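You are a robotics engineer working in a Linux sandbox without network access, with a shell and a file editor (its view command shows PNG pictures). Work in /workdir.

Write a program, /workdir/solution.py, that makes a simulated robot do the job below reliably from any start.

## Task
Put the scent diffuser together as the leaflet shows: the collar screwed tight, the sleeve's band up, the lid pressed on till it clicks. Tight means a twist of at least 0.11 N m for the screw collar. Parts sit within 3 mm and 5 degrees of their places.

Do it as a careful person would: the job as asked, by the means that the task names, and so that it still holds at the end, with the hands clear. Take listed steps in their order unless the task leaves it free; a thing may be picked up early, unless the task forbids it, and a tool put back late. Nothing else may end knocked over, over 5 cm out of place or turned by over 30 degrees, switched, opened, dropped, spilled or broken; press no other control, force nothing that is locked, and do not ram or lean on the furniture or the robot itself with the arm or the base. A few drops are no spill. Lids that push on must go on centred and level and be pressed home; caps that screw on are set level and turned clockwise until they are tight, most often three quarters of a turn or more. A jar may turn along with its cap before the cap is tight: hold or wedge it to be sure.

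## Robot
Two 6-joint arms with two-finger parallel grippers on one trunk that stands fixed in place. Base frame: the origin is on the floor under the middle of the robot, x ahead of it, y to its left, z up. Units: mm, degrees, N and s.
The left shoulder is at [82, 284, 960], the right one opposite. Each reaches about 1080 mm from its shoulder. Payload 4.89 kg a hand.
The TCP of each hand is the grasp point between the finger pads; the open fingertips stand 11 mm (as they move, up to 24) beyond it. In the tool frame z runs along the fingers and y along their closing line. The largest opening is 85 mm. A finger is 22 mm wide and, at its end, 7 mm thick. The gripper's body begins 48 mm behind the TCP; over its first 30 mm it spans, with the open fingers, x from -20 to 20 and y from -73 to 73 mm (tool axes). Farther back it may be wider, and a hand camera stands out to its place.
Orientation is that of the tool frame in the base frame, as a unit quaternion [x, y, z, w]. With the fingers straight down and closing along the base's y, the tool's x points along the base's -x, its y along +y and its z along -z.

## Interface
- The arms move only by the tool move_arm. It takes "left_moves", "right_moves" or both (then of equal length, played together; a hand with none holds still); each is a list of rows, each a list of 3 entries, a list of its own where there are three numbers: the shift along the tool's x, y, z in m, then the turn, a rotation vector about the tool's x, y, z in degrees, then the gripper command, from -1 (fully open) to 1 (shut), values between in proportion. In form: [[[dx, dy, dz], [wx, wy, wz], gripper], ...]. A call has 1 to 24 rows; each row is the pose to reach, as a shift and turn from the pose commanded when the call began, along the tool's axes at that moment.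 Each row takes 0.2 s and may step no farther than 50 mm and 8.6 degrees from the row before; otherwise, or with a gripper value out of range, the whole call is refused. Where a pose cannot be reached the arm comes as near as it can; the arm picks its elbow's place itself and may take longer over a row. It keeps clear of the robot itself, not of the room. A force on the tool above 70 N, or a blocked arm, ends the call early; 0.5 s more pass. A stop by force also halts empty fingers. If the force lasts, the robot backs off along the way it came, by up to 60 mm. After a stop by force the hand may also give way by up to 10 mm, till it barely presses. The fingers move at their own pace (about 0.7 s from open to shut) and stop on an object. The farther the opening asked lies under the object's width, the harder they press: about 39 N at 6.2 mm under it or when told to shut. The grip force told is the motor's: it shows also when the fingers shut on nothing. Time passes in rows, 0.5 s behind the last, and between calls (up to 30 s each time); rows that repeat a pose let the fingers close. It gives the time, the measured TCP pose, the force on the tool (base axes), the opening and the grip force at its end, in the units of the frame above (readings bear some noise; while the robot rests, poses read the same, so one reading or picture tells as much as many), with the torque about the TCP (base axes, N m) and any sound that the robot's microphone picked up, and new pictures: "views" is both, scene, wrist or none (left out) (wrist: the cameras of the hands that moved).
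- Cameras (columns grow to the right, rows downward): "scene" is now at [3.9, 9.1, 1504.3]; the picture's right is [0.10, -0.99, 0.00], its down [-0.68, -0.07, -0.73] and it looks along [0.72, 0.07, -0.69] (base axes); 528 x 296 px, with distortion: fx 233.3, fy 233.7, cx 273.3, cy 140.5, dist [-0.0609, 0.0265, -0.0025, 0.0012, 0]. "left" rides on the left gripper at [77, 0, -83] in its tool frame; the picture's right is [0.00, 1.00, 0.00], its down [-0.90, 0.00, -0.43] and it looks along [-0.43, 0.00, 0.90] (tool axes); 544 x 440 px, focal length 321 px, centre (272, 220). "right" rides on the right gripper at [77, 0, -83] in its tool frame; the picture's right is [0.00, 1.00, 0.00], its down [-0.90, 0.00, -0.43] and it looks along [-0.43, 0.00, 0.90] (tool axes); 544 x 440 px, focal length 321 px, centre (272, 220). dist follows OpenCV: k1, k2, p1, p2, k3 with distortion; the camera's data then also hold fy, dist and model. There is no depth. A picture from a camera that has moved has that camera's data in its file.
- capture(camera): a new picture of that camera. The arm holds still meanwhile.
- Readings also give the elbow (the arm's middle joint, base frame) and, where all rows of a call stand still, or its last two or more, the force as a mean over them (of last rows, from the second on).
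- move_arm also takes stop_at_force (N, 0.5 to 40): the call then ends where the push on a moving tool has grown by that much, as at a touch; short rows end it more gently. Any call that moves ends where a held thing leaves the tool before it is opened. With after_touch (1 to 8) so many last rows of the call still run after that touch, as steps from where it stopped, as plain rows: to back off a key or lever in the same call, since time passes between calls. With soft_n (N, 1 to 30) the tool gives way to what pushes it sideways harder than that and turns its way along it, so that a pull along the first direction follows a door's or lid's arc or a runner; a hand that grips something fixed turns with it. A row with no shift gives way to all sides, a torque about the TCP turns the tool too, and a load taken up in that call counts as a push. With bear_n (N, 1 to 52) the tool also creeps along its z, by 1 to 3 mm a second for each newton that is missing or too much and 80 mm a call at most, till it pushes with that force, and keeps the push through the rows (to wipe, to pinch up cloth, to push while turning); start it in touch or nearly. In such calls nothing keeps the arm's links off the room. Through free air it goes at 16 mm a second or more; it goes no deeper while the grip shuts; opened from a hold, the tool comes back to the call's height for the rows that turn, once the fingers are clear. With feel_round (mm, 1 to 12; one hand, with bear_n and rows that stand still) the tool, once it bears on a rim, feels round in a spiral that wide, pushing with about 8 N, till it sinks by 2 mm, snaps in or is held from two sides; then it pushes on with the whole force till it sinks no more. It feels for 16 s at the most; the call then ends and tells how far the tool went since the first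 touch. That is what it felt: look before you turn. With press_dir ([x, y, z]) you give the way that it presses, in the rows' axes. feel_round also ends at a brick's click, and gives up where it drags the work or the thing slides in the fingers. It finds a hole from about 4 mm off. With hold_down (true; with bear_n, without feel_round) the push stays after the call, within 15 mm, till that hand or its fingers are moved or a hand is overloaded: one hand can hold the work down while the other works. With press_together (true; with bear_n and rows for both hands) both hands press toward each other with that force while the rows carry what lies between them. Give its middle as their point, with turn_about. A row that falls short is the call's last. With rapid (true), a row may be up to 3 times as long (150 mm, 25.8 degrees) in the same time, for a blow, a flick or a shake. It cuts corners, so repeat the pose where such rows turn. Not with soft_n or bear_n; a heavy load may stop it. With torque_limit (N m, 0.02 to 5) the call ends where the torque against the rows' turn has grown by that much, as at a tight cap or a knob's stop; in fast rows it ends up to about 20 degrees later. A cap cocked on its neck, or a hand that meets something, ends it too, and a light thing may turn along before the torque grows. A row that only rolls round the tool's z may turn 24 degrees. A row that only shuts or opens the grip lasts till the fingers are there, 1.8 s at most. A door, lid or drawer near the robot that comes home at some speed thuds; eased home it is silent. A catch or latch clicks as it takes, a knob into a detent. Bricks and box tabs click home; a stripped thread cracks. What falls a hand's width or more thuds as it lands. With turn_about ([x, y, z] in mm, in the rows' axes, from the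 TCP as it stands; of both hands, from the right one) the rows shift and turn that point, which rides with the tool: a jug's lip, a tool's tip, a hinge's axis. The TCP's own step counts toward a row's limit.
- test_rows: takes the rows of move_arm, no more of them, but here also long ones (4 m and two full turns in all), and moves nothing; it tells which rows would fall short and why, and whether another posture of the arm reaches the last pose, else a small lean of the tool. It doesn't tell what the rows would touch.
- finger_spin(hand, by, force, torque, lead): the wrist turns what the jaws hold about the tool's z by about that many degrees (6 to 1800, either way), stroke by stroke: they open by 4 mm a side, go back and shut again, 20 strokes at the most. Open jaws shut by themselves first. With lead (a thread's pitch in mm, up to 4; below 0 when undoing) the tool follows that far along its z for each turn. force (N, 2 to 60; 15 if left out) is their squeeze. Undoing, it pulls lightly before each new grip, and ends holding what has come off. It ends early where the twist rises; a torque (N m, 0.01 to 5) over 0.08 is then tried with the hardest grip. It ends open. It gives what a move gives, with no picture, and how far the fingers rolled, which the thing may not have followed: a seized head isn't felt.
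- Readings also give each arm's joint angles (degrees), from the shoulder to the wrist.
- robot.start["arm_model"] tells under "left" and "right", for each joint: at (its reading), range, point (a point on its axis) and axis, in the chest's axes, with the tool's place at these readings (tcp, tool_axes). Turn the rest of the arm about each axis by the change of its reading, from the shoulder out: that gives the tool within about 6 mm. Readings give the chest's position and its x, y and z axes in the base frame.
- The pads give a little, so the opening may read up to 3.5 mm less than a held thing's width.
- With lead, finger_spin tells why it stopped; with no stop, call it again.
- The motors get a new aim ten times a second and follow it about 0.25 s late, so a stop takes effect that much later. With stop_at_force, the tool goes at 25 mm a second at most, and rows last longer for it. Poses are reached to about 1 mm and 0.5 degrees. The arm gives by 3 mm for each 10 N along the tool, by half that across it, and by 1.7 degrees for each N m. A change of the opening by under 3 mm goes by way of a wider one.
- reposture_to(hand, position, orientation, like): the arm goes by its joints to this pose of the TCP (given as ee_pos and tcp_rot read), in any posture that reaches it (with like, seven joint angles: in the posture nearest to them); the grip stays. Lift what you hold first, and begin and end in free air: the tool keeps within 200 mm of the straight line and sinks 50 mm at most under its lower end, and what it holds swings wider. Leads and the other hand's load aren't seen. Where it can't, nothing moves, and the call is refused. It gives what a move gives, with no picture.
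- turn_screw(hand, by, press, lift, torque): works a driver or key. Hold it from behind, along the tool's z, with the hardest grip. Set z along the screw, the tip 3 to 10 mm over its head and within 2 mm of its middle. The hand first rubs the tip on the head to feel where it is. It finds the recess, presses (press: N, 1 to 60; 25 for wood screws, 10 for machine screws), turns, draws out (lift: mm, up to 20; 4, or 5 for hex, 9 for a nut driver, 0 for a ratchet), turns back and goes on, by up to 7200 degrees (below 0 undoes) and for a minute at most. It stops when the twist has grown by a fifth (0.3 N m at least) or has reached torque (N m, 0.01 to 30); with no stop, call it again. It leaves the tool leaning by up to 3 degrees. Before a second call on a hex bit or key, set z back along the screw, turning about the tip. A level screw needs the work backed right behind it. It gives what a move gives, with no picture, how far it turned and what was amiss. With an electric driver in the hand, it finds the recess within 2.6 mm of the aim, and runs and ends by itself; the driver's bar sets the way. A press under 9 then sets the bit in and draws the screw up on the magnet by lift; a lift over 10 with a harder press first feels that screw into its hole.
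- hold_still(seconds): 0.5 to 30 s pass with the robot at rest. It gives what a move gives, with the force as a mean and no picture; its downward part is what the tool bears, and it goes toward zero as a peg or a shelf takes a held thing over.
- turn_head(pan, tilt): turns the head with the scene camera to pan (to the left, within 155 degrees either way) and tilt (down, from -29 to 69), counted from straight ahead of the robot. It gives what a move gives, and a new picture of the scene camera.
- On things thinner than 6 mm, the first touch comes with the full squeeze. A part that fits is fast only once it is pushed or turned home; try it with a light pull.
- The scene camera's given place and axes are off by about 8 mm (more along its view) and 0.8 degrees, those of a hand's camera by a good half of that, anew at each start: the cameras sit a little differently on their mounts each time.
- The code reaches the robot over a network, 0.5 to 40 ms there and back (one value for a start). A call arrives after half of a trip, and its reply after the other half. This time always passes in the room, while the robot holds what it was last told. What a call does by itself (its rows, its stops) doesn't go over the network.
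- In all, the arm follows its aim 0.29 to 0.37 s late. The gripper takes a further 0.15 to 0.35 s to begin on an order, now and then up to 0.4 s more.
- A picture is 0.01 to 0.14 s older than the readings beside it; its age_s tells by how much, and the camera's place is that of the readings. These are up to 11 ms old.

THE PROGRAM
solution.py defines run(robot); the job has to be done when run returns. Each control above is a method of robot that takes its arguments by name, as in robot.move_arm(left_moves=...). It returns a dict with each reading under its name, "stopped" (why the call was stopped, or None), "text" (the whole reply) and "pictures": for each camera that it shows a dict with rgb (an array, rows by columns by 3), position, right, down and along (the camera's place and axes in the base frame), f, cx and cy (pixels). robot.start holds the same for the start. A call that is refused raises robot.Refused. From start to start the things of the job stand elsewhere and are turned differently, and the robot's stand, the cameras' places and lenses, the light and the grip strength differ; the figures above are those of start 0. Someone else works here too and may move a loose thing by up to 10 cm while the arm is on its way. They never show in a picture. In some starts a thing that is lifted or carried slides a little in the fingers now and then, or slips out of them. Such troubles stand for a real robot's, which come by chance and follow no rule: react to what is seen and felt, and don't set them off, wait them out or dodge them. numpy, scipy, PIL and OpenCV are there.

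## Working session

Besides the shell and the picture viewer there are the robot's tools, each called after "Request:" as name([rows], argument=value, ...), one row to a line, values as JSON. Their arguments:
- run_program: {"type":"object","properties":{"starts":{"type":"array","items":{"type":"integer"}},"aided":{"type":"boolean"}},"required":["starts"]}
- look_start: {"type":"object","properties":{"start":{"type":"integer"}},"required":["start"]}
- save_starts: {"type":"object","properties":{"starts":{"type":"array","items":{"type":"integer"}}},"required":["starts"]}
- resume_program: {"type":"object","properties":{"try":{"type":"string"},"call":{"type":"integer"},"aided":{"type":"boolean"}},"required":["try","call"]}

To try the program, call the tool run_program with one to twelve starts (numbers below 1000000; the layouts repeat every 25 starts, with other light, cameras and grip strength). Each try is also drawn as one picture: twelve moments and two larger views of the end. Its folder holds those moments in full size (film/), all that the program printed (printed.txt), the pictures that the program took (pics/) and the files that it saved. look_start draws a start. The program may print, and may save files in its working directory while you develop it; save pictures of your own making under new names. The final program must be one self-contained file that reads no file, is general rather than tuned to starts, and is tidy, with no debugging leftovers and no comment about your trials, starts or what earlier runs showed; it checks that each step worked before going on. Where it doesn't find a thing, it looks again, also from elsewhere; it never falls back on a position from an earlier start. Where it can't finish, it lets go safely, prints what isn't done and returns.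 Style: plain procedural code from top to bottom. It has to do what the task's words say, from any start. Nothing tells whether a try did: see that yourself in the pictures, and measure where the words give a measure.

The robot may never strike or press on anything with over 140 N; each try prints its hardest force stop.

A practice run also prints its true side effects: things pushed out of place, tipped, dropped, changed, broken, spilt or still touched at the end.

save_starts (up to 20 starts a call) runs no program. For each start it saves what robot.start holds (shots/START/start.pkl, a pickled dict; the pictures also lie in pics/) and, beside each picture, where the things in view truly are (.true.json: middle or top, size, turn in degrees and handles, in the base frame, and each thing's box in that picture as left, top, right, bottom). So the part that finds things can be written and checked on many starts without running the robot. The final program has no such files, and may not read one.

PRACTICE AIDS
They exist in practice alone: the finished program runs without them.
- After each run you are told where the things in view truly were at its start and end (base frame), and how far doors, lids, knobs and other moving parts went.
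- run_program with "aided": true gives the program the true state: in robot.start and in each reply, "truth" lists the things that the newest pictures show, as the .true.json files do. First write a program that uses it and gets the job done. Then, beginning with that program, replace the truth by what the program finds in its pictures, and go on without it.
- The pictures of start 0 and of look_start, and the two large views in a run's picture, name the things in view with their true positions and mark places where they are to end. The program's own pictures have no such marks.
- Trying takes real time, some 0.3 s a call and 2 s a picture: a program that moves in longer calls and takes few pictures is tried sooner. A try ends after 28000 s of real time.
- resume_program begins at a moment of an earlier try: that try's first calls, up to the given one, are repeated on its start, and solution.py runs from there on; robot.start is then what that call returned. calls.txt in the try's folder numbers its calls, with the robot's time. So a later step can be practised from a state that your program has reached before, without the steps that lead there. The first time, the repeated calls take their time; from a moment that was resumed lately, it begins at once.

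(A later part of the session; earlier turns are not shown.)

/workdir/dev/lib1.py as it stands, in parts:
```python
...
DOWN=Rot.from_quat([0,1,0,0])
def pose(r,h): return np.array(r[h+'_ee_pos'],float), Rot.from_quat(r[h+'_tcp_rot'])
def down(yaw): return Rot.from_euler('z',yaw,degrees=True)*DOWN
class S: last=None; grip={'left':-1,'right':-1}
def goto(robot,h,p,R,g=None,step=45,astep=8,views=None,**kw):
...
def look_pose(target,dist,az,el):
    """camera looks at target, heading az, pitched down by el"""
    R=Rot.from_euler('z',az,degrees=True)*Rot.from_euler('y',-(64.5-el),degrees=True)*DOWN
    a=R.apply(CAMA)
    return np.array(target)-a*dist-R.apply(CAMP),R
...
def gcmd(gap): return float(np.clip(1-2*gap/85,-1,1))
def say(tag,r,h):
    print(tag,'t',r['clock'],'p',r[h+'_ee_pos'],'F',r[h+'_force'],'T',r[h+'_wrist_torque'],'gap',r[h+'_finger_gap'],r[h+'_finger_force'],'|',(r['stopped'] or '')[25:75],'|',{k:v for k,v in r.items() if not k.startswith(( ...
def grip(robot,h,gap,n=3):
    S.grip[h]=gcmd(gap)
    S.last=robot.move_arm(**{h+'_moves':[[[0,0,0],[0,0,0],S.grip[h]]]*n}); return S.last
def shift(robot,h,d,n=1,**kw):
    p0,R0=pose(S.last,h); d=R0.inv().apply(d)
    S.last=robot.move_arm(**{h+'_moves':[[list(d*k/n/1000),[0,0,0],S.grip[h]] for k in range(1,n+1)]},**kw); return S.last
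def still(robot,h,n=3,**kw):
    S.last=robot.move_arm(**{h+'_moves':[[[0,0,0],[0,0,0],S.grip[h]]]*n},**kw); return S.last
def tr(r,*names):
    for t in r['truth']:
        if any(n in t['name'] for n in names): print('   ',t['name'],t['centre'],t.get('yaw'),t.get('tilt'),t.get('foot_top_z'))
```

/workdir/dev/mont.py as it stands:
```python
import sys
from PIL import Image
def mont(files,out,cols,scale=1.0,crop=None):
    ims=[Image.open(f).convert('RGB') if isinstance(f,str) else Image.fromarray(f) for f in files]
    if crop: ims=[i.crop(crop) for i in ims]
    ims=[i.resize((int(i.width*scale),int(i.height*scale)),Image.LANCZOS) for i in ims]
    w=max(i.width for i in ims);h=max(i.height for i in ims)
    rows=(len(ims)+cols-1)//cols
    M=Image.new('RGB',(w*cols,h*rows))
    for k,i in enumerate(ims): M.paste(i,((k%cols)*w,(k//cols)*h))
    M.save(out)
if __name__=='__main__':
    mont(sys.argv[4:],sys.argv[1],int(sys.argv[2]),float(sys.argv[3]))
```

Request:
resume_program(try="006_start12", call=75, aided=true)

```text
start 12: the program ran to its end; ended at 248 s after 61 calls; force stops 0; side effects: flask collar is still touched; picture: runs/007_start12/film.png
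truly, at the start (base frame, mm): diffuser base middle [765.0, -97.0, 759.0], turned -132.0 degrees; square flask middle [651.0, -36.0, 773.0], turned -76.0 degrees; mist nozzle middle [860.0, -17.0, 782.0], turned 129.0 degrees; diffuser sleeve middle [867.0, -186.0, 787.0], turned -29.0 degrees; screw collar middle [593.0, -121.0, 747.0], turned 70.0 degrees; diffuser lid middle [534.0, -33.0, 754.0], turned -81.0 degrees; face cloth middle [549.0, -495.0, 853.0], its own corners [[551.0, -316.0, 853.0], [376.0, -485.0, 854.0], [545.0, -664.0, 853.0], [720.0, -495.0, 854.0]], 100% lying open; small spray bottle trigger middle [754.0, -612.0, 1030.0], turned to -0.0 degrees (shut 0.0, open 20.0); small spray bottle middle [733.0, -634.0, 962.0], turned -135.0 degrees; drying block middle [860.0, -17.0, 765.0], turned -141.0 degrees
truly, at the end (base frame, mm): diffuser base middle [762.0, -95.0, 759.0], turned -132.0 degrees; square flask middle [762.0, -95.0, 783.0], turned -133.0 degrees; mist nozzle middle [763.0, -96.0, 808.0], turned 125.0 degrees; diffuser sleeve middle [867.0, -186.0, 787.0], turned -29.0 degrees; screw collar middle [763.0, -95.0, 815.0], turned -172.0 degrees; diffuser lid middle [534.0, -33.0, 754.0], turned -81.0 degrees; drying block middle [860.0, -17.0, 765.0], turned -141.0 degrees; leaflet middle [1001.0, -265.0, 873.0], turned -135.0 degrees; folded teal t-shirt middle [904.0, 160.0, 771.0], turned -134.0 degrees; folded teal t-shirt middle [905.0, 163.0, 750.0], turned -136.0 degrees
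truly, parts that move: small spray bottle trigger turns from 0 (shut) to 20 (open) degrees: -0 at the start, -0 to -0 on the way, -0 at the end
181.4 p [761.6, -94.8, 834.2] F [0.0, 0.8, -0.4] T [-0.04, 0.0, 0.03] gap 27.6 39.9 |  | {}
clock: 182.9
left_ee_pos: [657.5, 259.5, 981.2]
left_tcp_rot: [0.535, 0.763, -0.209, 0.295]
left_force: [0.2, -0.5, -0.1]
left_mean force: [-0.18, -0.25, -0.16]
left_wrist_torque: [-0.04, 0.0, 0.01]
left_finger_gap: 85.3
left_finger_force: 0.1
left_joint angles: [-13.6, 14.0, 0.0, 110.5, 130.2, 47.9, -81.4]
left_elbow: [161.3, 434.7, 1370.0]
right_ee_pos: [761.6, -94.8, 834.2]
right_tcp_rot: [-0.501, 0.866, -0.002, 0.001]
right_force: [-0.7, 0.2, 0.7]
right_mean force: [0.47, -0.09, 0.41]
right_wrist_torque: [-0.02, 0.0, 0.03]
right_finger_gap: 27.6
right_finger_force: 39.8
right_joint angles: [15.0, 46.8, 0.0, 69.6, 116.6, 90.2, -45.1]
right_elbow: [358.6, -330.5, 1249.5]
chest position: [-0.1, -0.0, 960.0]
chest axes: [[1.0, 0.0, 0.0], [0.0, 1.0, 0.0], [0.0, 0.0, 1.0]]
head pan, tilt: [0.6, 48.7]
0 -25.0 [761.6, -94.8, 834.1] [0.0, 0.1, -0.2] [0.0, 0.01, -0.01] None
1 -5.0 [761.8, -94.7, 834.0] [0.2, 0.4, 0.3] [0.0, -0.02, -0.05] None
2 15.1 [761.5, -94.6, 833.9] [2.1, -0.2, 1.1] [0.03, 0.02, 0.01] None
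    diffuser base [762.0, -95.0, 759.0] -131.0 0 [740.0, 778.0]
    square flask [762.0, -95.0, 783.0] -133.0 1 [750.0, 816.0]
    screw collar [762.0, -95.0, 816.0] 8.0 1 [809.0, 824.0]
3 35.1 [761.3, -94.5, 833.8] [1.0, 0.7, -1.2] [0.03, -0.01, 0.02] None
4 55.0 [761.5, -94.7, 833.7] [1.4, 2.2, -0.5] [0.0, 0.05, 0.06] None
5 75.1 [761.8, -94.9, 833.9] [0.3, 0.3, -0.8] [-0.05, 0.04, -0.02] None
    diffuser base [762.0, -95.0, 759.0] -131.0 0 [740.0, 778.0]
    square flask [762.0, -95.0, 784.0] -133.0 0 [751.0, 817.0]
    screw collar [762.0, -95.0, 817.0] -52.0 0 [809.0, 824.0]
0 -25.1 [761.3, -95.5, 833.7] [-1.8, -1.4, 0.2] [0.01, 0.04, 0.0] None
1 -5.3 [761.4, -95.3, 833.5] [-0.2, -0.3, 0.4] [0.03, -0.03, 0.02] None
2 14.9 [761.6, -95.0, 833.4] [0.2, 0.2, 0.6] [0.0, -0.02, 0.01] None
    diffuser base [762.0, -95.0, 759.0] -132.0 0 [740.0, 778.0]
    square flask [763.0, -95.0, 783.0] -133.0 1 [750.0, 816.0]
    screw collar [763.0, -95.0, 816.0] -111.0 1 [808.0, 823.0]
3 34.9 [761.7, -94.6, 833.9] [0.0, 0.5, 0.0] [0.0, -0.01, 0.02] None
4 55.0 [761.9, -94.4, 833.9] [-0.4, 0.0, -0.3] [0.0, 0.0, 0.03] None
5 74.8 [762.0, -94.3, 833.6] [1.3, 1.1, 0.4] [-0.02, 0.01, 0.0] None
    diffuser base [762.0, -95.0, 759.0] -132.0 0 [740.0, 778.0]
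    square flask [763.0, -95.0, 784.0] -133.0 0 [750.0, 817.0]
    screw collar [763.0, -95.0, 816.0] -171.0 0 [808.0, 823.0]
```

```bash
cd /workdir; tail -3 runs/007_start12/calls.txt; cp dev/lib1.py solution.py; cat >> solution.py <<'E'
def run(robot):
    S.last=robot.start
    h='right'
    for k in range(8):
        S.last=robot.finger_spin(hand=h,by=120,force=25,torque=0.15,lead=1.5); say('spin',S.last,h)
        tr(robot.capture(camera=h),'collar','flask','base')
        if S.last['stopped']: print(S.last['text'].split('head pan')[1]); break
E
```

```text
134 242.7 s move_arm
135 246.6 s move_arm
136 248.3 s move_arm
```

Request:
resume_program(try="007_start12", call=136, aided=true)

```text
start 12: the program ran to its end; ended at 270 s after 4 calls; force stops 0; side effects: none; picture: runs/008_start12/film.png
truly, at the start (base frame, mm): diffuser base middle [765.0, -97.0, 759.0], turned -132.0 degrees; square flask middle [651.0, -36.0, 773.0], turned -76.0 degrees; mist nozzle middle [860.0, -17.0, 782.0], turned 129.0 degrees; diffuser sleeve middle [867.0, -186.0, 787.0], turned -29.0 degrees; screw collar middle [593.0, -121.0, 747.0], turned 70.0 degrees; diffuser lid middle [534.0, -33.0, 754.0], turned -81.0 degrees; face cloth middle [549.0, -495.0, 853.0], its own corners [[551.0, -316.0, 853.0], [376.0, -485.0, 854.0], [545.0, -664.0, 853.0], [720.0, -495.0, 854.0]], 100% lying open; small spray bottle trigger middle [754.0, -612.0, 1030.0], turned to -0.0 degrees (shut 0.0, open 20.0); small spray bottle middle [733.0, -634.0, 962.0], turned -135.0 degrees; drying block middle [860.0, -17.0, 765.0], turned -141.0 degrees
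truly, at the end (base frame, mm): diffuser base middle [762.0, -95.0, 759.0], turned -143.0 degrees; square flask middle [762.0, -95.0, 783.0], turned -142.0 degrees; mist nozzle middle [763.0, -96.0, 808.0], turned 117.0 degrees; diffuser sleeve middle [867.0, -186.0, 787.0], turned -29.0 degrees; screw collar middle [762.0, -95.0, 814.0], turned 46.0 degrees; diffuser lid middle [534.0, -33.0, 754.0], turned -81.0 degrees; drying block middle [860.0, -17.0, 765.0], turned -141.0 degrees; leaflet middle [1001.0, -265.0, 873.0], turned -135.0 degrees; folded teal t-shirt middle [904.0, 160.0, 771.0], turned -134.0 degrees; folded teal t-shirt middle [905.0, 163.0, 750.0], turned -136.0 degrees
truly, parts that move: small spray bottle trigger turns from 0 (shut) to 20 (open) degrees: -0 at the start, -0 to -0 on the way, -0 at the end
spin t 256.7 p [762.0, -94.8, 833.3] F [0.6, 0.3, -0.4] T [-0.02, -0.05, 0.01] gap 42.0 0.1 |  | {'fingers rolled': 120.0, 'strokes': 2}
    diffuser base [762.0, -95.0, 759.0] -132.0 0 [740.0, 778.0]
    square flask [762.0, -95.0, 783.0] -133.0 0 [750.0, 816.0]
    screw collar [762.0, -95.0, 814.0] 68.0 0 [807.0, 822.0]
spin t 270.4 p [761.9, -94.6, 833.3] F [0.2, 0.2, -0.5] T [-0.03, -0.04, 0.0] gap 41.7 0.1 | se to the torque asked for | {'fingers rolled': 13.0, 'strokes': 2}
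    diffuser base [762.0, -95.0, 759.0] -143.0 0 [740.0, 778.0]
    square flask [762.0, -95.0, 783.0] -142.0 0 [750.0, 816.0]
    screw collar [762.0, -95.0, 814.0] 46.0 0 [807.0, 822.0]
, tilt: [0.6, 48.7]
fingers rolled: 13.0
strokes: 2
stopped: the twist at the wrist rose to the torque asked for
```

```bash
cd /workdir; tail -3 runs/008_start12/calls.txt; cp dev/lib1.py solution.py; cat >> solution.py <<'E'
def run(robot):
    S.last=robot.start
    h='right'
    S.grip[h]=gcmd(42)
    goto(robot,h,[762,-95,832],down(30))
    def tq(n=8): return np.round(np.mean([robot.hold_still(seconds=0.5)['right_wrist_torque'][2] for _ in range(n)]),3)
    print('open',tq())
    say('grip',grip(robot,h,0),h)
    print('shut',tq())
    for press in (0,0,8,16,25):
        kw={'bear_n':press,'hold_down':True} if press else {}
        if press: say('press',still(robot,h,6,**kw),h)
        S.last=robot.move_arm(right_moves=[[[0,0,0],[0,0,k],1] for k in range(1,9)],**kw)
        say('turn',S.last,h); print(press,S.last['right_joint angles'][6],tq(6))
        tr(robot.capture(camera=h),'collar','flask','base')
E
```

```text
138 256.7 s capture
139 270.4 s finger_spin
140 270.5 s capture
```

Request:
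resume_program(try="008_start12", call=139, aided=true)

```text
start 12: the program ran to its end; ended at 341 s after 61 calls; force stops 0; side effects: oil flask is still touched; flask collar is still touched; picture: runs/009_start12/film.png
truly, at the start (base frame, mm): diffuser base middle [765.0, -97.0, 759.0], turned -132.0 degrees; square flask middle [651.0, -36.0, 773.0], turned -76.0 degrees; mist nozzle middle [860.0, -17.0, 782.0], turned 129.0 degrees; diffuser sleeve middle [867.0, -186.0, 787.0], turned -29.0 degrees; screw collar middle [593.0, -121.0, 747.0], turned 70.0 degrees; diffuser lid middle [534.0, -33.0, 754.0], turned -81.0 degrees; face cloth middle [549.0, -495.0, 853.0], its own corners [[551.0, -316.0, 853.0], [376.0, -485.0, 854.0], [545.0, -664.0, 853.0], [720.0, -495.0, 854.0]], 100% lying open; small spray bottle trigger middle [754.0, -612.0, 1030.0], turned to -0.0 degrees (shut 0.0, open 20.0); small spray bottle middle [733.0, -634.0, 962.0], turned -135.0 degrees; drying block middle [860.0, -17.0, 765.0], turned -141.0 degrees
truly, at the end (base frame, mm): diffuser base middle [762.0, -95.0, 759.0], turned -152.0 degrees; square flask middle [762.0, -95.0, 783.0], turned -155.0 degrees; mist nozzle middle [762.0, -96.0, 808.0], turned 102.0 degrees; diffuser sleeve middle [867.0, -186.0, 787.0], turned -29.0 degrees; screw collar middle [762.0, -95.0, 814.0], turned 28.0 degrees; diffuser lid middle [534.0, -33.0, 754.0], turned -81.0 degrees; drying block middle [860.0, -17.0, 765.0], turned -141.0 degrees; leaflet middle [1001.0, -265.0, 873.0], turned -135.0 degrees; folded teal t-shirt middle [904.0, 160.0, 771.0], turned -134.0 degrees; folded teal t-shirt middle [905.0, 163.0, 750.0], turned -136.0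 degrees
truly, parts that move: small spray bottle trigger turns from 0 (shut) to 20 (open) degrees: -0 at the start, -0 to -0 on the way, -0 at the end
open 0.008
grip t 284.1 p [762.1, -94.8, 832.8] F [-0.3, 0.0, 0.2] T [0.02, 0.01, -0.01] gap 27.8 39.7 |  | {}
shut -0.005
turn t 294.6 p [762.3, -95.1, 832.9] F [-1.7, -0.3, -0.2] T [0.01, 0.11, 0.08] gap 27.8 39.0 |  | {}
0 -7.6 0.067
    diffuser base [762.0, -95.0, 759.0] -147.0 0 [740.0, 778.0]
    square flask [762.0, -95.0, 783.0] -149.0 0 [750.0, 816.0]
    screw collar [762.0, -95.0, 815.0] 38.0 0 [807.0, 822.0]
turn t 303.1 p [762.1, -95.6, 832.7] F [-0.3, 0.1, 3.4] T [0.01, 0.03, 0.26] gap 27.8 39.6 |  | {}
0 0.4 0.08
    diffuser base [762.0, -96.0, 759.0] -152.0 0 [740.0, 778.0]
    square flask [762.0, -96.0, 783.0] -154.0 0 [750.0, 816.0]
    screw collar [762.0, -96.0, 814.0] 31.0 0 [807.0, 822.0]
press t 311.2 p [762.0, -95.6, 832.6] F [-1.6, -1.1, 6.8] T [-0.01, 0.06, 0.05] gap 27.8 39.8 |  | {}
turn t 313.5 p [762.3, -95.6, 832.2] F [0.8, -0.4, 7.6] T [0.01, -0.01, 0.24] gap 27.8 40.1 |  | {}
8 8.2 0.105
    diffuser base [762.0, -96.0, 759.0] -152.0 0 [740.0, 778.0]
    square flask [762.0, -96.0, 783.0] -154.0 0 [750.0, 816.0]
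    screw collar [762.0, -96.0, 814.0] 30.0 0 [807.0, 822.0]
press t 321.6 p [762.5, -95.5, 832.1] F [-3.6, -1.3, 15.4] T [-0.02, 0.16, 0.07] gap 27.8 39.7 |  | {}
turn t 323.9 p [762.6, -95.6, 830.7] F [-0.9, -1.7, 15.6] T [-0.02, 0.08, 0.25] gap 28.0 39.7 |  | {}
16 16.2 0.112
    diffuser base [762.0, -95.0, 759.0] -152.0 0 [740.0, 778.0]
    square flask [762.0, -95.0, 783.0] -154.0 0 [750.0, 816.0]
    screw collar [762.0, -95.0, 814.0] 29.0 0 [807.0, 822.0]
press t 332.0 p [763.0, -95.3, 830.1] F [-3.9, -2.5, 24.9] T [-0.04, 0.04, 0.06] gap 28.0 39.8 |  | {}
turn t 334.3 p [763.5, -95.6, 825.6] F [-4.0, -4.8, 25.6] T [-0.04, 0.14, 0.41] gap 27.8 39.3 |  | {}
25 23.7 0.248
    diffuser base [762.0, -95.0, 759.0] -152.0 0 [740.0, 778.0]
    square flask [762.0, -95.0, 783.0] -155.0 0 [750.0, 816.0]
    screw collar [762.0, -95.0, 814.0] 28.0 0 [807.0, 822.0]
```

```bash
cd /workdir; cp dev/lib1.py solution.py; cat >> solution.py <<'E'
def run(robot):
    S.last=robot.start
    h='right'
    S.grip[h]=gcmd(42)
    T={}
    def upd(r): T.update({t['name']:t for t in r['truth']})
    def B(): return np.array(T['diffuser base']['centre'][:2])
    shift(robot,h,[0,0,110],4)
    upd(robot.capture(camera=h));upd(robot.capture(camera='scene'))
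    po,Ro=look_pose([*B(),830],270,-70,22)
    park=po+[-60,230,60]
    def snap(*n):
        upd(robot.capture(camera='left')); r=robot.capture(camera='right'); upd(r); tr(r,*n)
    def fetch(name,z,gap,yaw,zc):
        goto(robot,'left',park,Ro)
        c=T[name]['centre'][:2]
        S.grip[h]=gcmd(gap)
        goto(robot,h,[*c,940],down(yaw)); goto(robot,h,[*c,z+70],down(yaw)); upd(robot.capture(camera=h))
        c=T[name]['centre'][:2]; goto(robot,h,[*c,z+70],down(yaw))
        say('at',goto(robot,h,[*c,z],down(yaw),step=15),h); robot.capture(camera=h)
        say('grip',grip(robot,h,0),h); tr(robot.capture(camera=h),name)
        for k in range(int((zc-z)/20)):
            r=shift(robot,h,[0,0,20],2)
            if r['stopped']: say('lift',r,h); tr(robot.capture(camera=h),name); robot.hold_still(seconds=2); tr(robot.capture(camera=h),name); return False
        say('up',goto(robot,h,[*c,zc],down(yaw),step=25),h); return True
    def over(name,z,yaw):
        say('over',goto(robot,h,[*B(),z],down(yaw)),h); goto(robot,'left',po,Ro); snap(name,'base')
        d=B()-T[name]['centre'][:2]; shift(robot,h,[*d,0]); print('corr',d)
    def leave(gap):
        say('open',grip(robot,h,gap),h); shift(robot,h,[0,0,70],3)
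    for k in range(3):
        if fetch('diffuser sleeve',825,75,0,950): break
        if T['diffuser sleeve']['tilt']>5: return
    over('diffuser sleeve',945,0)
    say('touch',shift(robot,h,[0,0,-105],21,stop_at_force=5),h); snap('sleeve')
    say('bear',still(robot,h,5,bear_n=10),h); snap('sleeve','base')
    leave(75); snap('sleeve')
    for k in range(3):
        if fetch('diffuser lid',769,75,0,920): break
    over('diffuser lid',910,0)
    say('touch',shift(robot,h,[0,0,-35],7,stop_at_force=5),h); snap('lid')
    say('bear',still(robot,h,5,bear_n=8),h); snap('lid','sleeve')
    leave(75); snap('lid')
    grip(robot,h,0); goto(robot,h,[*B(),925],down(0))
    say('touch',shift(robot,h,[0,0,-25],7,stop_at_force=4),h)
    for k in range(10):
        say('press',shift(robot,h,[0,0,-1.5],1),h)
        if S.last.get('heard'): break
    snap('lid','sleeve','base')
    shift(robot,h,[0,0,60],3);grip(robot,h,85);snap('lid')
E
```

```text
(no output)
```

Request:
resume_program(try="008_start12", call=139, aided=true)

```text
start 12: the program ran to its end; ended at 347 s after 80 calls; force stops 0; side effects: none; picture: runs/010_start12/film.png
truly, at the start (base frame, mm): diffuser base middle [765.0, -97.0, 759.0], turned -132.0 degrees; square flask middle [651.0, -36.0, 773.0], turned -76.0 degrees; mist nozzle middle [860.0, -17.0, 782.0], turned 129.0 degrees; diffuser sleeve middle [867.0, -186.0, 787.0], turned -29.0 degrees; screw collar middle [593.0, -121.0, 747.0], turned 70.0 degrees; diffuser lid middle [534.0, -33.0, 754.0], turned -81.0 degrees; face cloth middle [549.0, -495.0, 853.0], its own corners [[551.0, -316.0, 853.0], [376.0, -485.0, 854.0], [545.0, -664.0, 853.0], [720.0, -495.0, 854.0]], 100% lying open; small spray bottle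 trigger middle [754.0, -612.0, 1030.0], turned to -0.0 degrees (shut 0.0, open 20.0); small spray bottle middle [733.0, -634.0, 962.0], turned -135.0 degrees; drying block middle [860.0, -17.0, 765.0], turned -141.0 degrees
truly, at the end (base frame, mm): diffuser base middle [762.0, -95.0, 759.0], turned -143.0 degrees; diffuser sleeve middle [763.0, -95.0, 817.0], turned -28.0 degrees; diffuser lid middle [763.0, -95.0, 873.0], turned -82.0 degrees; drying block middle [860.0, -17.0, 765.0], turned -141.0 degrees; folded teal t-shirt middle [904.0, 160.0, 771.0], turned -134.0 degrees; folded teal t-shirt middle [905.0, 163.0, 750.0], turned -136.0 degrees; leaflet middle [1001.0, -265.0, 873.0], turned -135.0 degrees
truly, parts that move: small spray bottle trigger turns from 0 (shut) to 20 (open) degrees: -0 at the start, -0 to -0 on the way, -0 at the end
[764.9, -95.3, 861.9] F [-4.9, 0.0, 8.8] T [-0.03, 0.21, 0.03] gap 55.8 39.2 |  | {}
    diffuser base [762.0, -95.0, 759.0] -143.0 0 [740.0, 778.0]
    diffuser sleeve [763.0, -95.0, 825.0] -29.0 0 [777.0, 872.0]
open t 301.7 p [764.7, -95.3, 861.8] F [-0.1, -0.3, -0.5] T [0.01, 0.0, -0.01] gap 75.5 0.0 |  | {}
    diffuser sleeve [763.0, -95.0, 817.0] -28.0 0 [770.0, 865.0]
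at t 310.8 p [532.9, -32.4, 769.9] F [0.0, 0.2, -0.4] T [0.0, 0.04, -0.02] gap 75.5 0.0 |  | {}
grip t 312.7 p [533.1, -32.5, 770.2] F [0.0, -0.9, -0.5] T [-0.01, 0.0, 0.04] gap 54.9 39.3 |  | {}
    diffuser lid [534.0, -32.0, 755.0] -81.0 1 [740.0, 770.0]
up t 321.4 p [534.5, -32.0, 920.2] F [0.5, 0.1, 0.0] T [-0.02, -0.03, 0.0] gap 54.9 39.2 |  | {}
over t 323.3 p [761.9, -93.7, 911.3] F [0.1, -0.1, -1.0] T [0.01, 0.04, -0.03] gap 54.9 40.1 |  | {}
    diffuser base [762.0, -95.0, 759.0] -143.0 0 [740.0, 778.0]
    diffuser lid [763.0, -94.0, 896.0] -82.0 2 [881.0, 912.0]
corr [-1. -1.]
touch t 328.0 p [761.7, -96.8, 889.5] F [-0.8, -0.8, 1.9] T [-0.01, -0.04, -0.02] gap 54.9 39.9 | and): the force on the tool changed by as much as  | {}
    diffuser lid [763.0, -97.0, 874.0] -82.0 2 [859.0, 890.0]
bear t 329.8 p [761.6, -96.3, 888.9] F [-0.3, 1.2, 6.3] T [-0.07, 0.06, 0.0] gap 54.9 39.8 |  | {}
    diffuser sleeve [763.0, -95.0, 818.0] -28.0 0 [770.0, 865.0]
    diffuser lid [762.0, -96.0, 874.0] -82.0 2 [858.0, 889.0]
open t 332.6 p [761.6, -96.0, 889.5] F [0.9, 1.0, -0.2] T [0.01, 0.01, -0.01] gap 75.5 0.0 |  | {}
    diffuser lid [763.0, -95.0, 874.0] -82.0 0 [859.0, 888.0]
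touch t 338.7 p [762.8, -94.6, 912.2] F [0.2, 0.4, 1.4] T [0.02, -0.02, -0.04] gap 0.0 29.9 | and): the force on the tool changed by as much as  | {}
press t 339.6 p [762.7, -94.6, 912.2] F [-0.5, 0.4, 3.4] T [0.0, 0.04, 0.0] gap 0.0 29.7 |  | {}
press t 340.5 p [762.8, -94.6, 912.1] F [-0.7, -0.7, 6.5] T [-0.01, -0.02, 0.0] gap 0.0 29.8 |  | {}
press t 341.4 p [763.3, -94.4, 912.1] F [-3.4, -0.6, 11.1] T [-0.02, 0.1, -0.02] gap 0.0 29.8 |  | {}
press t 342.3 p [763.1, -94.3, 912.0] F [-2.0, -0.6, 12.3] T [-0.05, 0.07, 0.01] gap 0.0 29.7 |  | {}
press t 343.2 p [763.0, -94.5, 911.0] F [-2.1, -0.8, 14.3] T [-0.07, 0.1, 0.03] gap 0.0 29.8 |  | {'heard': 'snap'}
    diffuser base [762.0, -95.0, 759.0] -143.0 0 [740.0, 778.0]
    diffuser sleeve [763.0, -95.0, 817.0] -28.0 0 [770.0, 865.0]
    diffuser lid [763.0, -95.0, 873.0] -82.0 0 [858.0, 887.0]
    diffuser lid [763.0, -95.0, 873.0] -82.0 0 [858.0, 887.0]
```

```bash
cd /workdir; cat $(ls -d runs/*/ | tail -1)printed.txt | cut -c1-200 | head -24
```

```text
at t 279.6 p [868.2, -185.1, 824.5] F [-0.3, 0.6, -0.2] T [0.0, -0.01, 0.02] gap 74.7 0.1 |  | {}
grip t 281.5 p [868.2, -185.1, 824.9] F [-0.1, -0.1, -0.1] T [-0.05, 0.0, -0.03] gap 55.8 39.2 |  | {}
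    diffuser sleeve [866.0, -185.0, 788.0] -28.0 0 [740.0, 835.0]
up t 289.0 p [866.1, -186.2, 949.7] F [0.2, 0.6, -2.0] T [0.02, 0.02, -0.05] gap 55.8 39.3 |  | {}
over t 290.5 p [760.1, -94.7, 946.1] F [0.4, 0.4, -1.5] T [-0.03, -0.02, 0.02] gap 55.8 39.6 |  | {}
    diffuser base [762.0, -95.0, 759.0] -143.0 0 [740.0, 778.0]
    diffuser sleeve [759.0, -95.0, 909.0] -29.0 1 [861.0, 956.0]
corr [3. 0.]
touch t 297.7 p [764.6, -95.7, 862.1] F [-0.7, -0.4, 0.2] T [-0.04, -0.01, -0.01] gap 55.8 38.7 | hand): the force on the tool changed by as much as | {}
    diffuser sleeve [763.0, -96.0, 825.0] -29.0 0 [777.0, 873.0]
bear t 299.5 p [764.9, -95.3, 861.9] F [-4.9, 0.0, 8.8] T [-0.03, 0.21, 0.03] gap 55.8 39.2 |  | {}
    diffuser base [762.0, -95.0, 759.0] -143.0 0 [740.0, 778.0]
    diffuser sleeve [763.0, -95.0, 825.0] -29.0 0 [777.0, 872.0]
open t 301.7 p [764.7, -95.3, 861.8] F [-0.1, -0.3, -0.5] T [0.01, 0.0, -0.01] gap 75.5 0.0 |  | {}
    diffuser sleeve [763.0, -95.0, 817.0] -28.0 0 [770.0, 865.0]
at t 310.8 p [532.9, -32.4, 769.9] F [0.0, 0.2, -0.4] T [0.0, 0.04, -0.02] gap 75.5 0.0 |  | {}
grip t 312.7 p [533.1, -32.5, 770.2] F [0.0, -0.9, -0.5] T [-0.01, 0.0, 0.04] gap 54.9 39.3 |  | {}
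    diffuser lid [534.0, -32.0, 755.0] -81.0 1 [740.0, 770.0]
up t 321.4 p [534.5, -32.0, 920.2] F [0.5, 0.1, 0.0] T [-0.02, -0.03, 0.0] gap 54.9 39.2 |  | {}
over t 323.3 p [761.9, -93.7, 911.3] F [0.1, -0.1, -1.0] T [0.01, 0.04, -0.03] gap 54.9 40.1 |  | {}
    diffuser base [762.0, -95.0, 759.0] -143.0 0 [740.0, 778.0]
    diffuser lid [763.0, -94.0, 896.0] -82.0 2 [881.0, 912.0]
corr [-1. -1.]
touch t 328.0 p [761.7, -96.8, 889.5] F [-0.8, -0.8, 1.9] T [-0.01, -0.04, -0.02] gap 54.9 39.9 | and): the force on the tool changed by as much as  | {}
```

```bash
cd /workdir; python3 -c "
import sys,glob;sys.path.insert(0,'dev')
from mont import mont
import numpy as np
from PIL import Image
f=sorted(glob.glob('runs/010_start12/pics/*right.png'));g=sorted(glob.glob('runs/010_start12/pics/*left.png'))
print([x[-13:-10] for x in f],[x[-12:-9] for x in g])
L=lambda x:np.array(Image.open(x).convert('RGB').rotate(180))
a=[L(f[i])[:330,92:452] for i in (-13,-12,-9,-8,-6,-5,-3,-1)]
b=[np.array(Image.fromarray(L(g[i])[90:255,182:362]).resize((360,330),Image.LANCZOS)) for i in (-7,-6,-3,-1)]
mont(a+b,'dev/m1.png',4,1.2)
"
```

```text
['168', '173', '176', '178', '190', '194', '197', '202', '206', '209', '211', '224', '228', '231', '235', '246', '250'] ['189', '193', '196', '201', '223', '227', '230', '234', '245', '249']
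```

View /workdir/dev/m1.png

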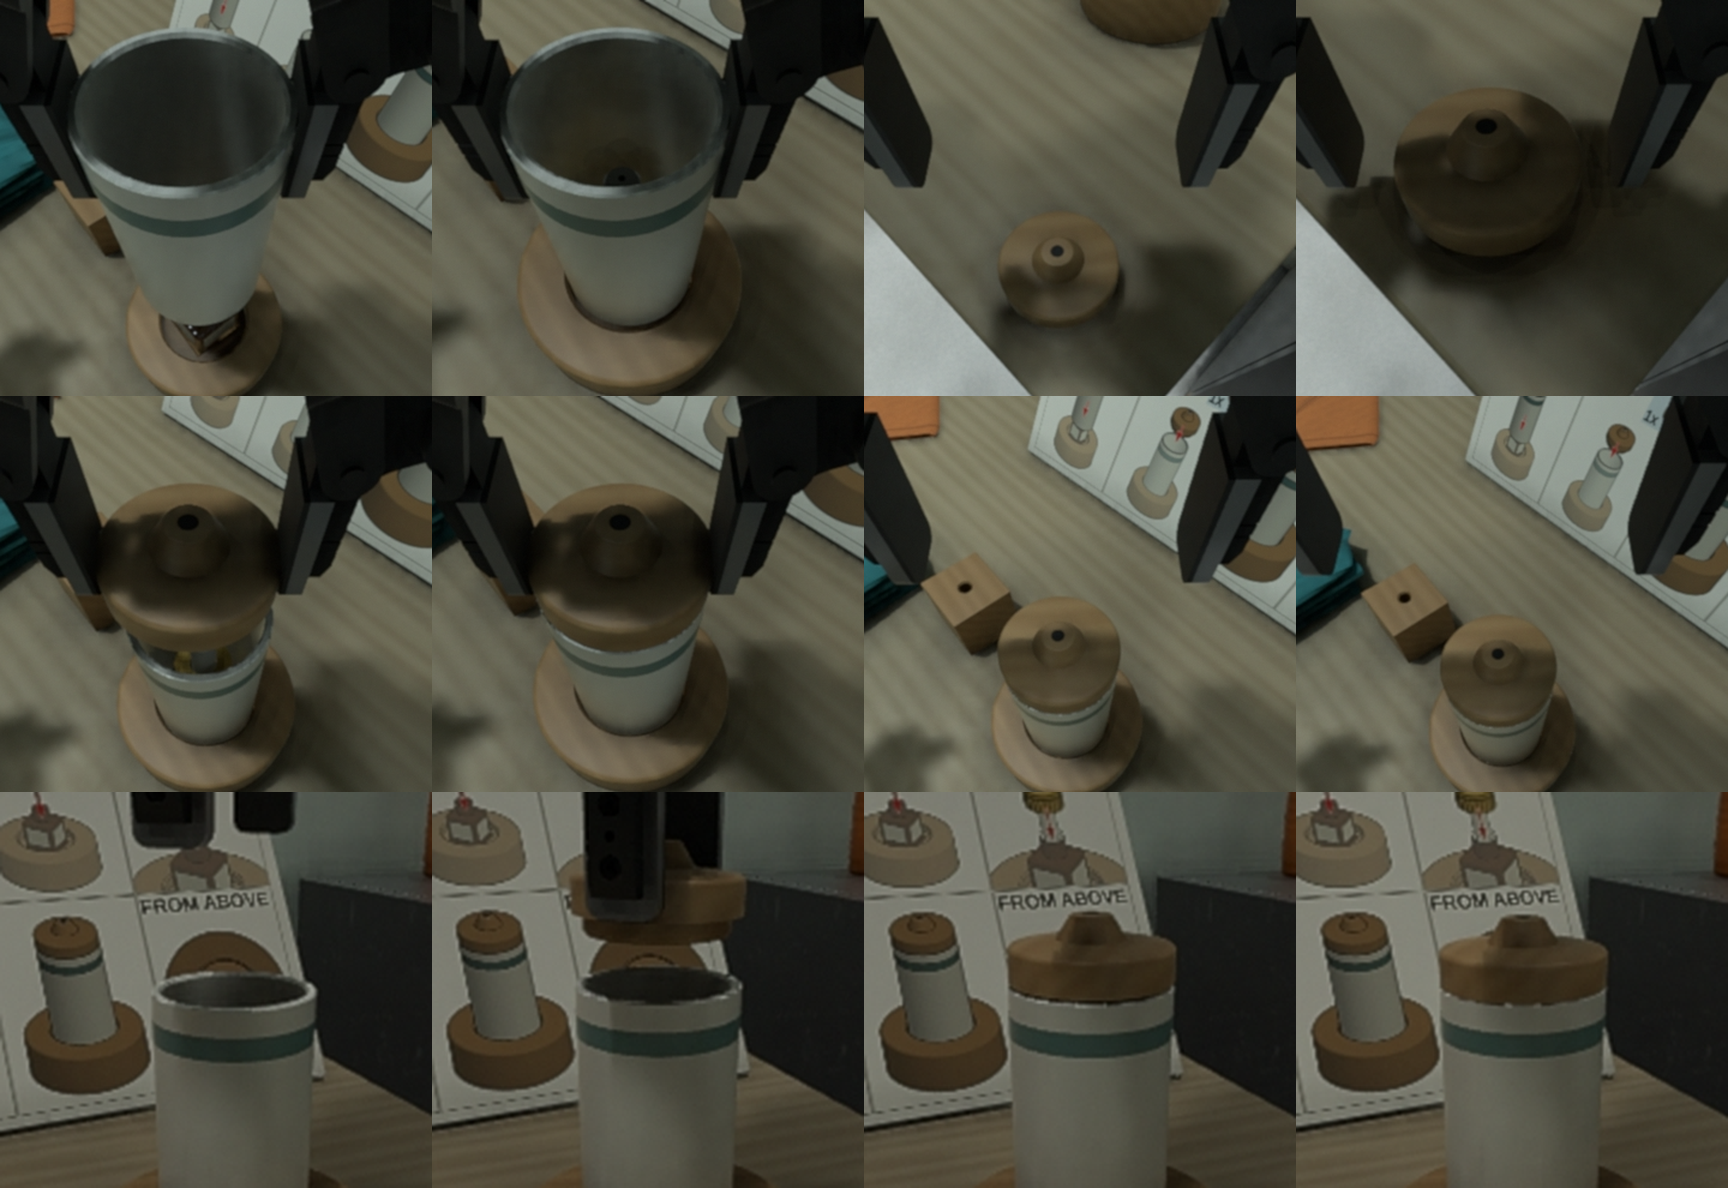

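```bash
cd /workdir; cp dev/lib1.py solution.py; cat >> solution.py <<'E'
def reach(h,p,R):
    s=1 if h=='left' else -1
    z=R.apply([0,0,1]);W=p-242*z-[60,s*420,960]
    psi=np.arctan2(W[1],W[0])+s*np.arcsin(134/np.hypot(*W[:2]))
    u=np.array([np.cos(psi),np.sin(psi),0]);n=np.array([-u[1],u[0],0]);a=np.cross(z,n);a/=np.linalg.norm(a)
    return np.hypot((W-100*a)@u,W[2]-100*a[2])
def run(robot):
    S.last=robot.start
    c=robot.start['pictures']['scene']
    G=c['position']+c['along']*(740-c['position'][2])/c['along'][2]
    views=[]
    park={'left':[430,430,1120],'right':[430,-430,1120]}
    goto(robot,'right',park['right'],DOWN)
    for h,s in (('left',1),('right',-1)):
        for dx,dy,z,yaw,tilt in ((-190,190,1050,-60,0),(-60,110,1030,-25,10),(-120,40,1030,55,0),(-230,60,1050,0,28),(-170,90,1040,5,-15)):
            R=Rot.from_euler('z',s*yaw,degrees=True)*Rot.from_euler('y',-tilt,degrees=True)*DOWN
            p=np.array([G[0]+dx,G[1]+s*dy,z])
            goto(robot,h,p,R); r0=S.last; r=still(robot,h,1); pic=robot.capture(camera=h)
            print(h,round(reach(h,p,R)),(np.array(r0[h+'_ee_pos'])-p).round(1),(np.array(r[h+'_ee_pos'])-p).round(1),r['clock'])
            views.append((h,r,pic))
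        goto(robot,h,park[h],DOWN)
    pickle.dump((robot.start,views),open('views.pkl','wb'))
    h='right'
    for tgt in ([700,-100,920],[880,-130,900]):
        tgt=np.array(tgt,float)
        for k in range(4):
            r=goto(robot,h,tgt,DOWN); p,R=pose(r,h); print('corr',k,(p-tgt).round(1),(R*DOWN.inv()).as_rotvec(degrees=True).round(2),r['clock'])
        for k in range(3):
            tgt[2]-=5
            r=goto(robot,h,tgt,DOWN); p,R=pose(r,h); print('down',k,(p-tgt).round(1),(R*DOWN.inv()).as_rotvec(degrees=True).round(2))
        for d in ([.5,0,0],[0,.5,0],[-.5,0,0],[0,-.5,0],[0,0,-20]):
            p0=pose(S.last,h)[0]; r=shift(robot,h,d); print('shift',d,(pose(r,h)[0]-p0).round(1))
E
```

```text
(no output)
```

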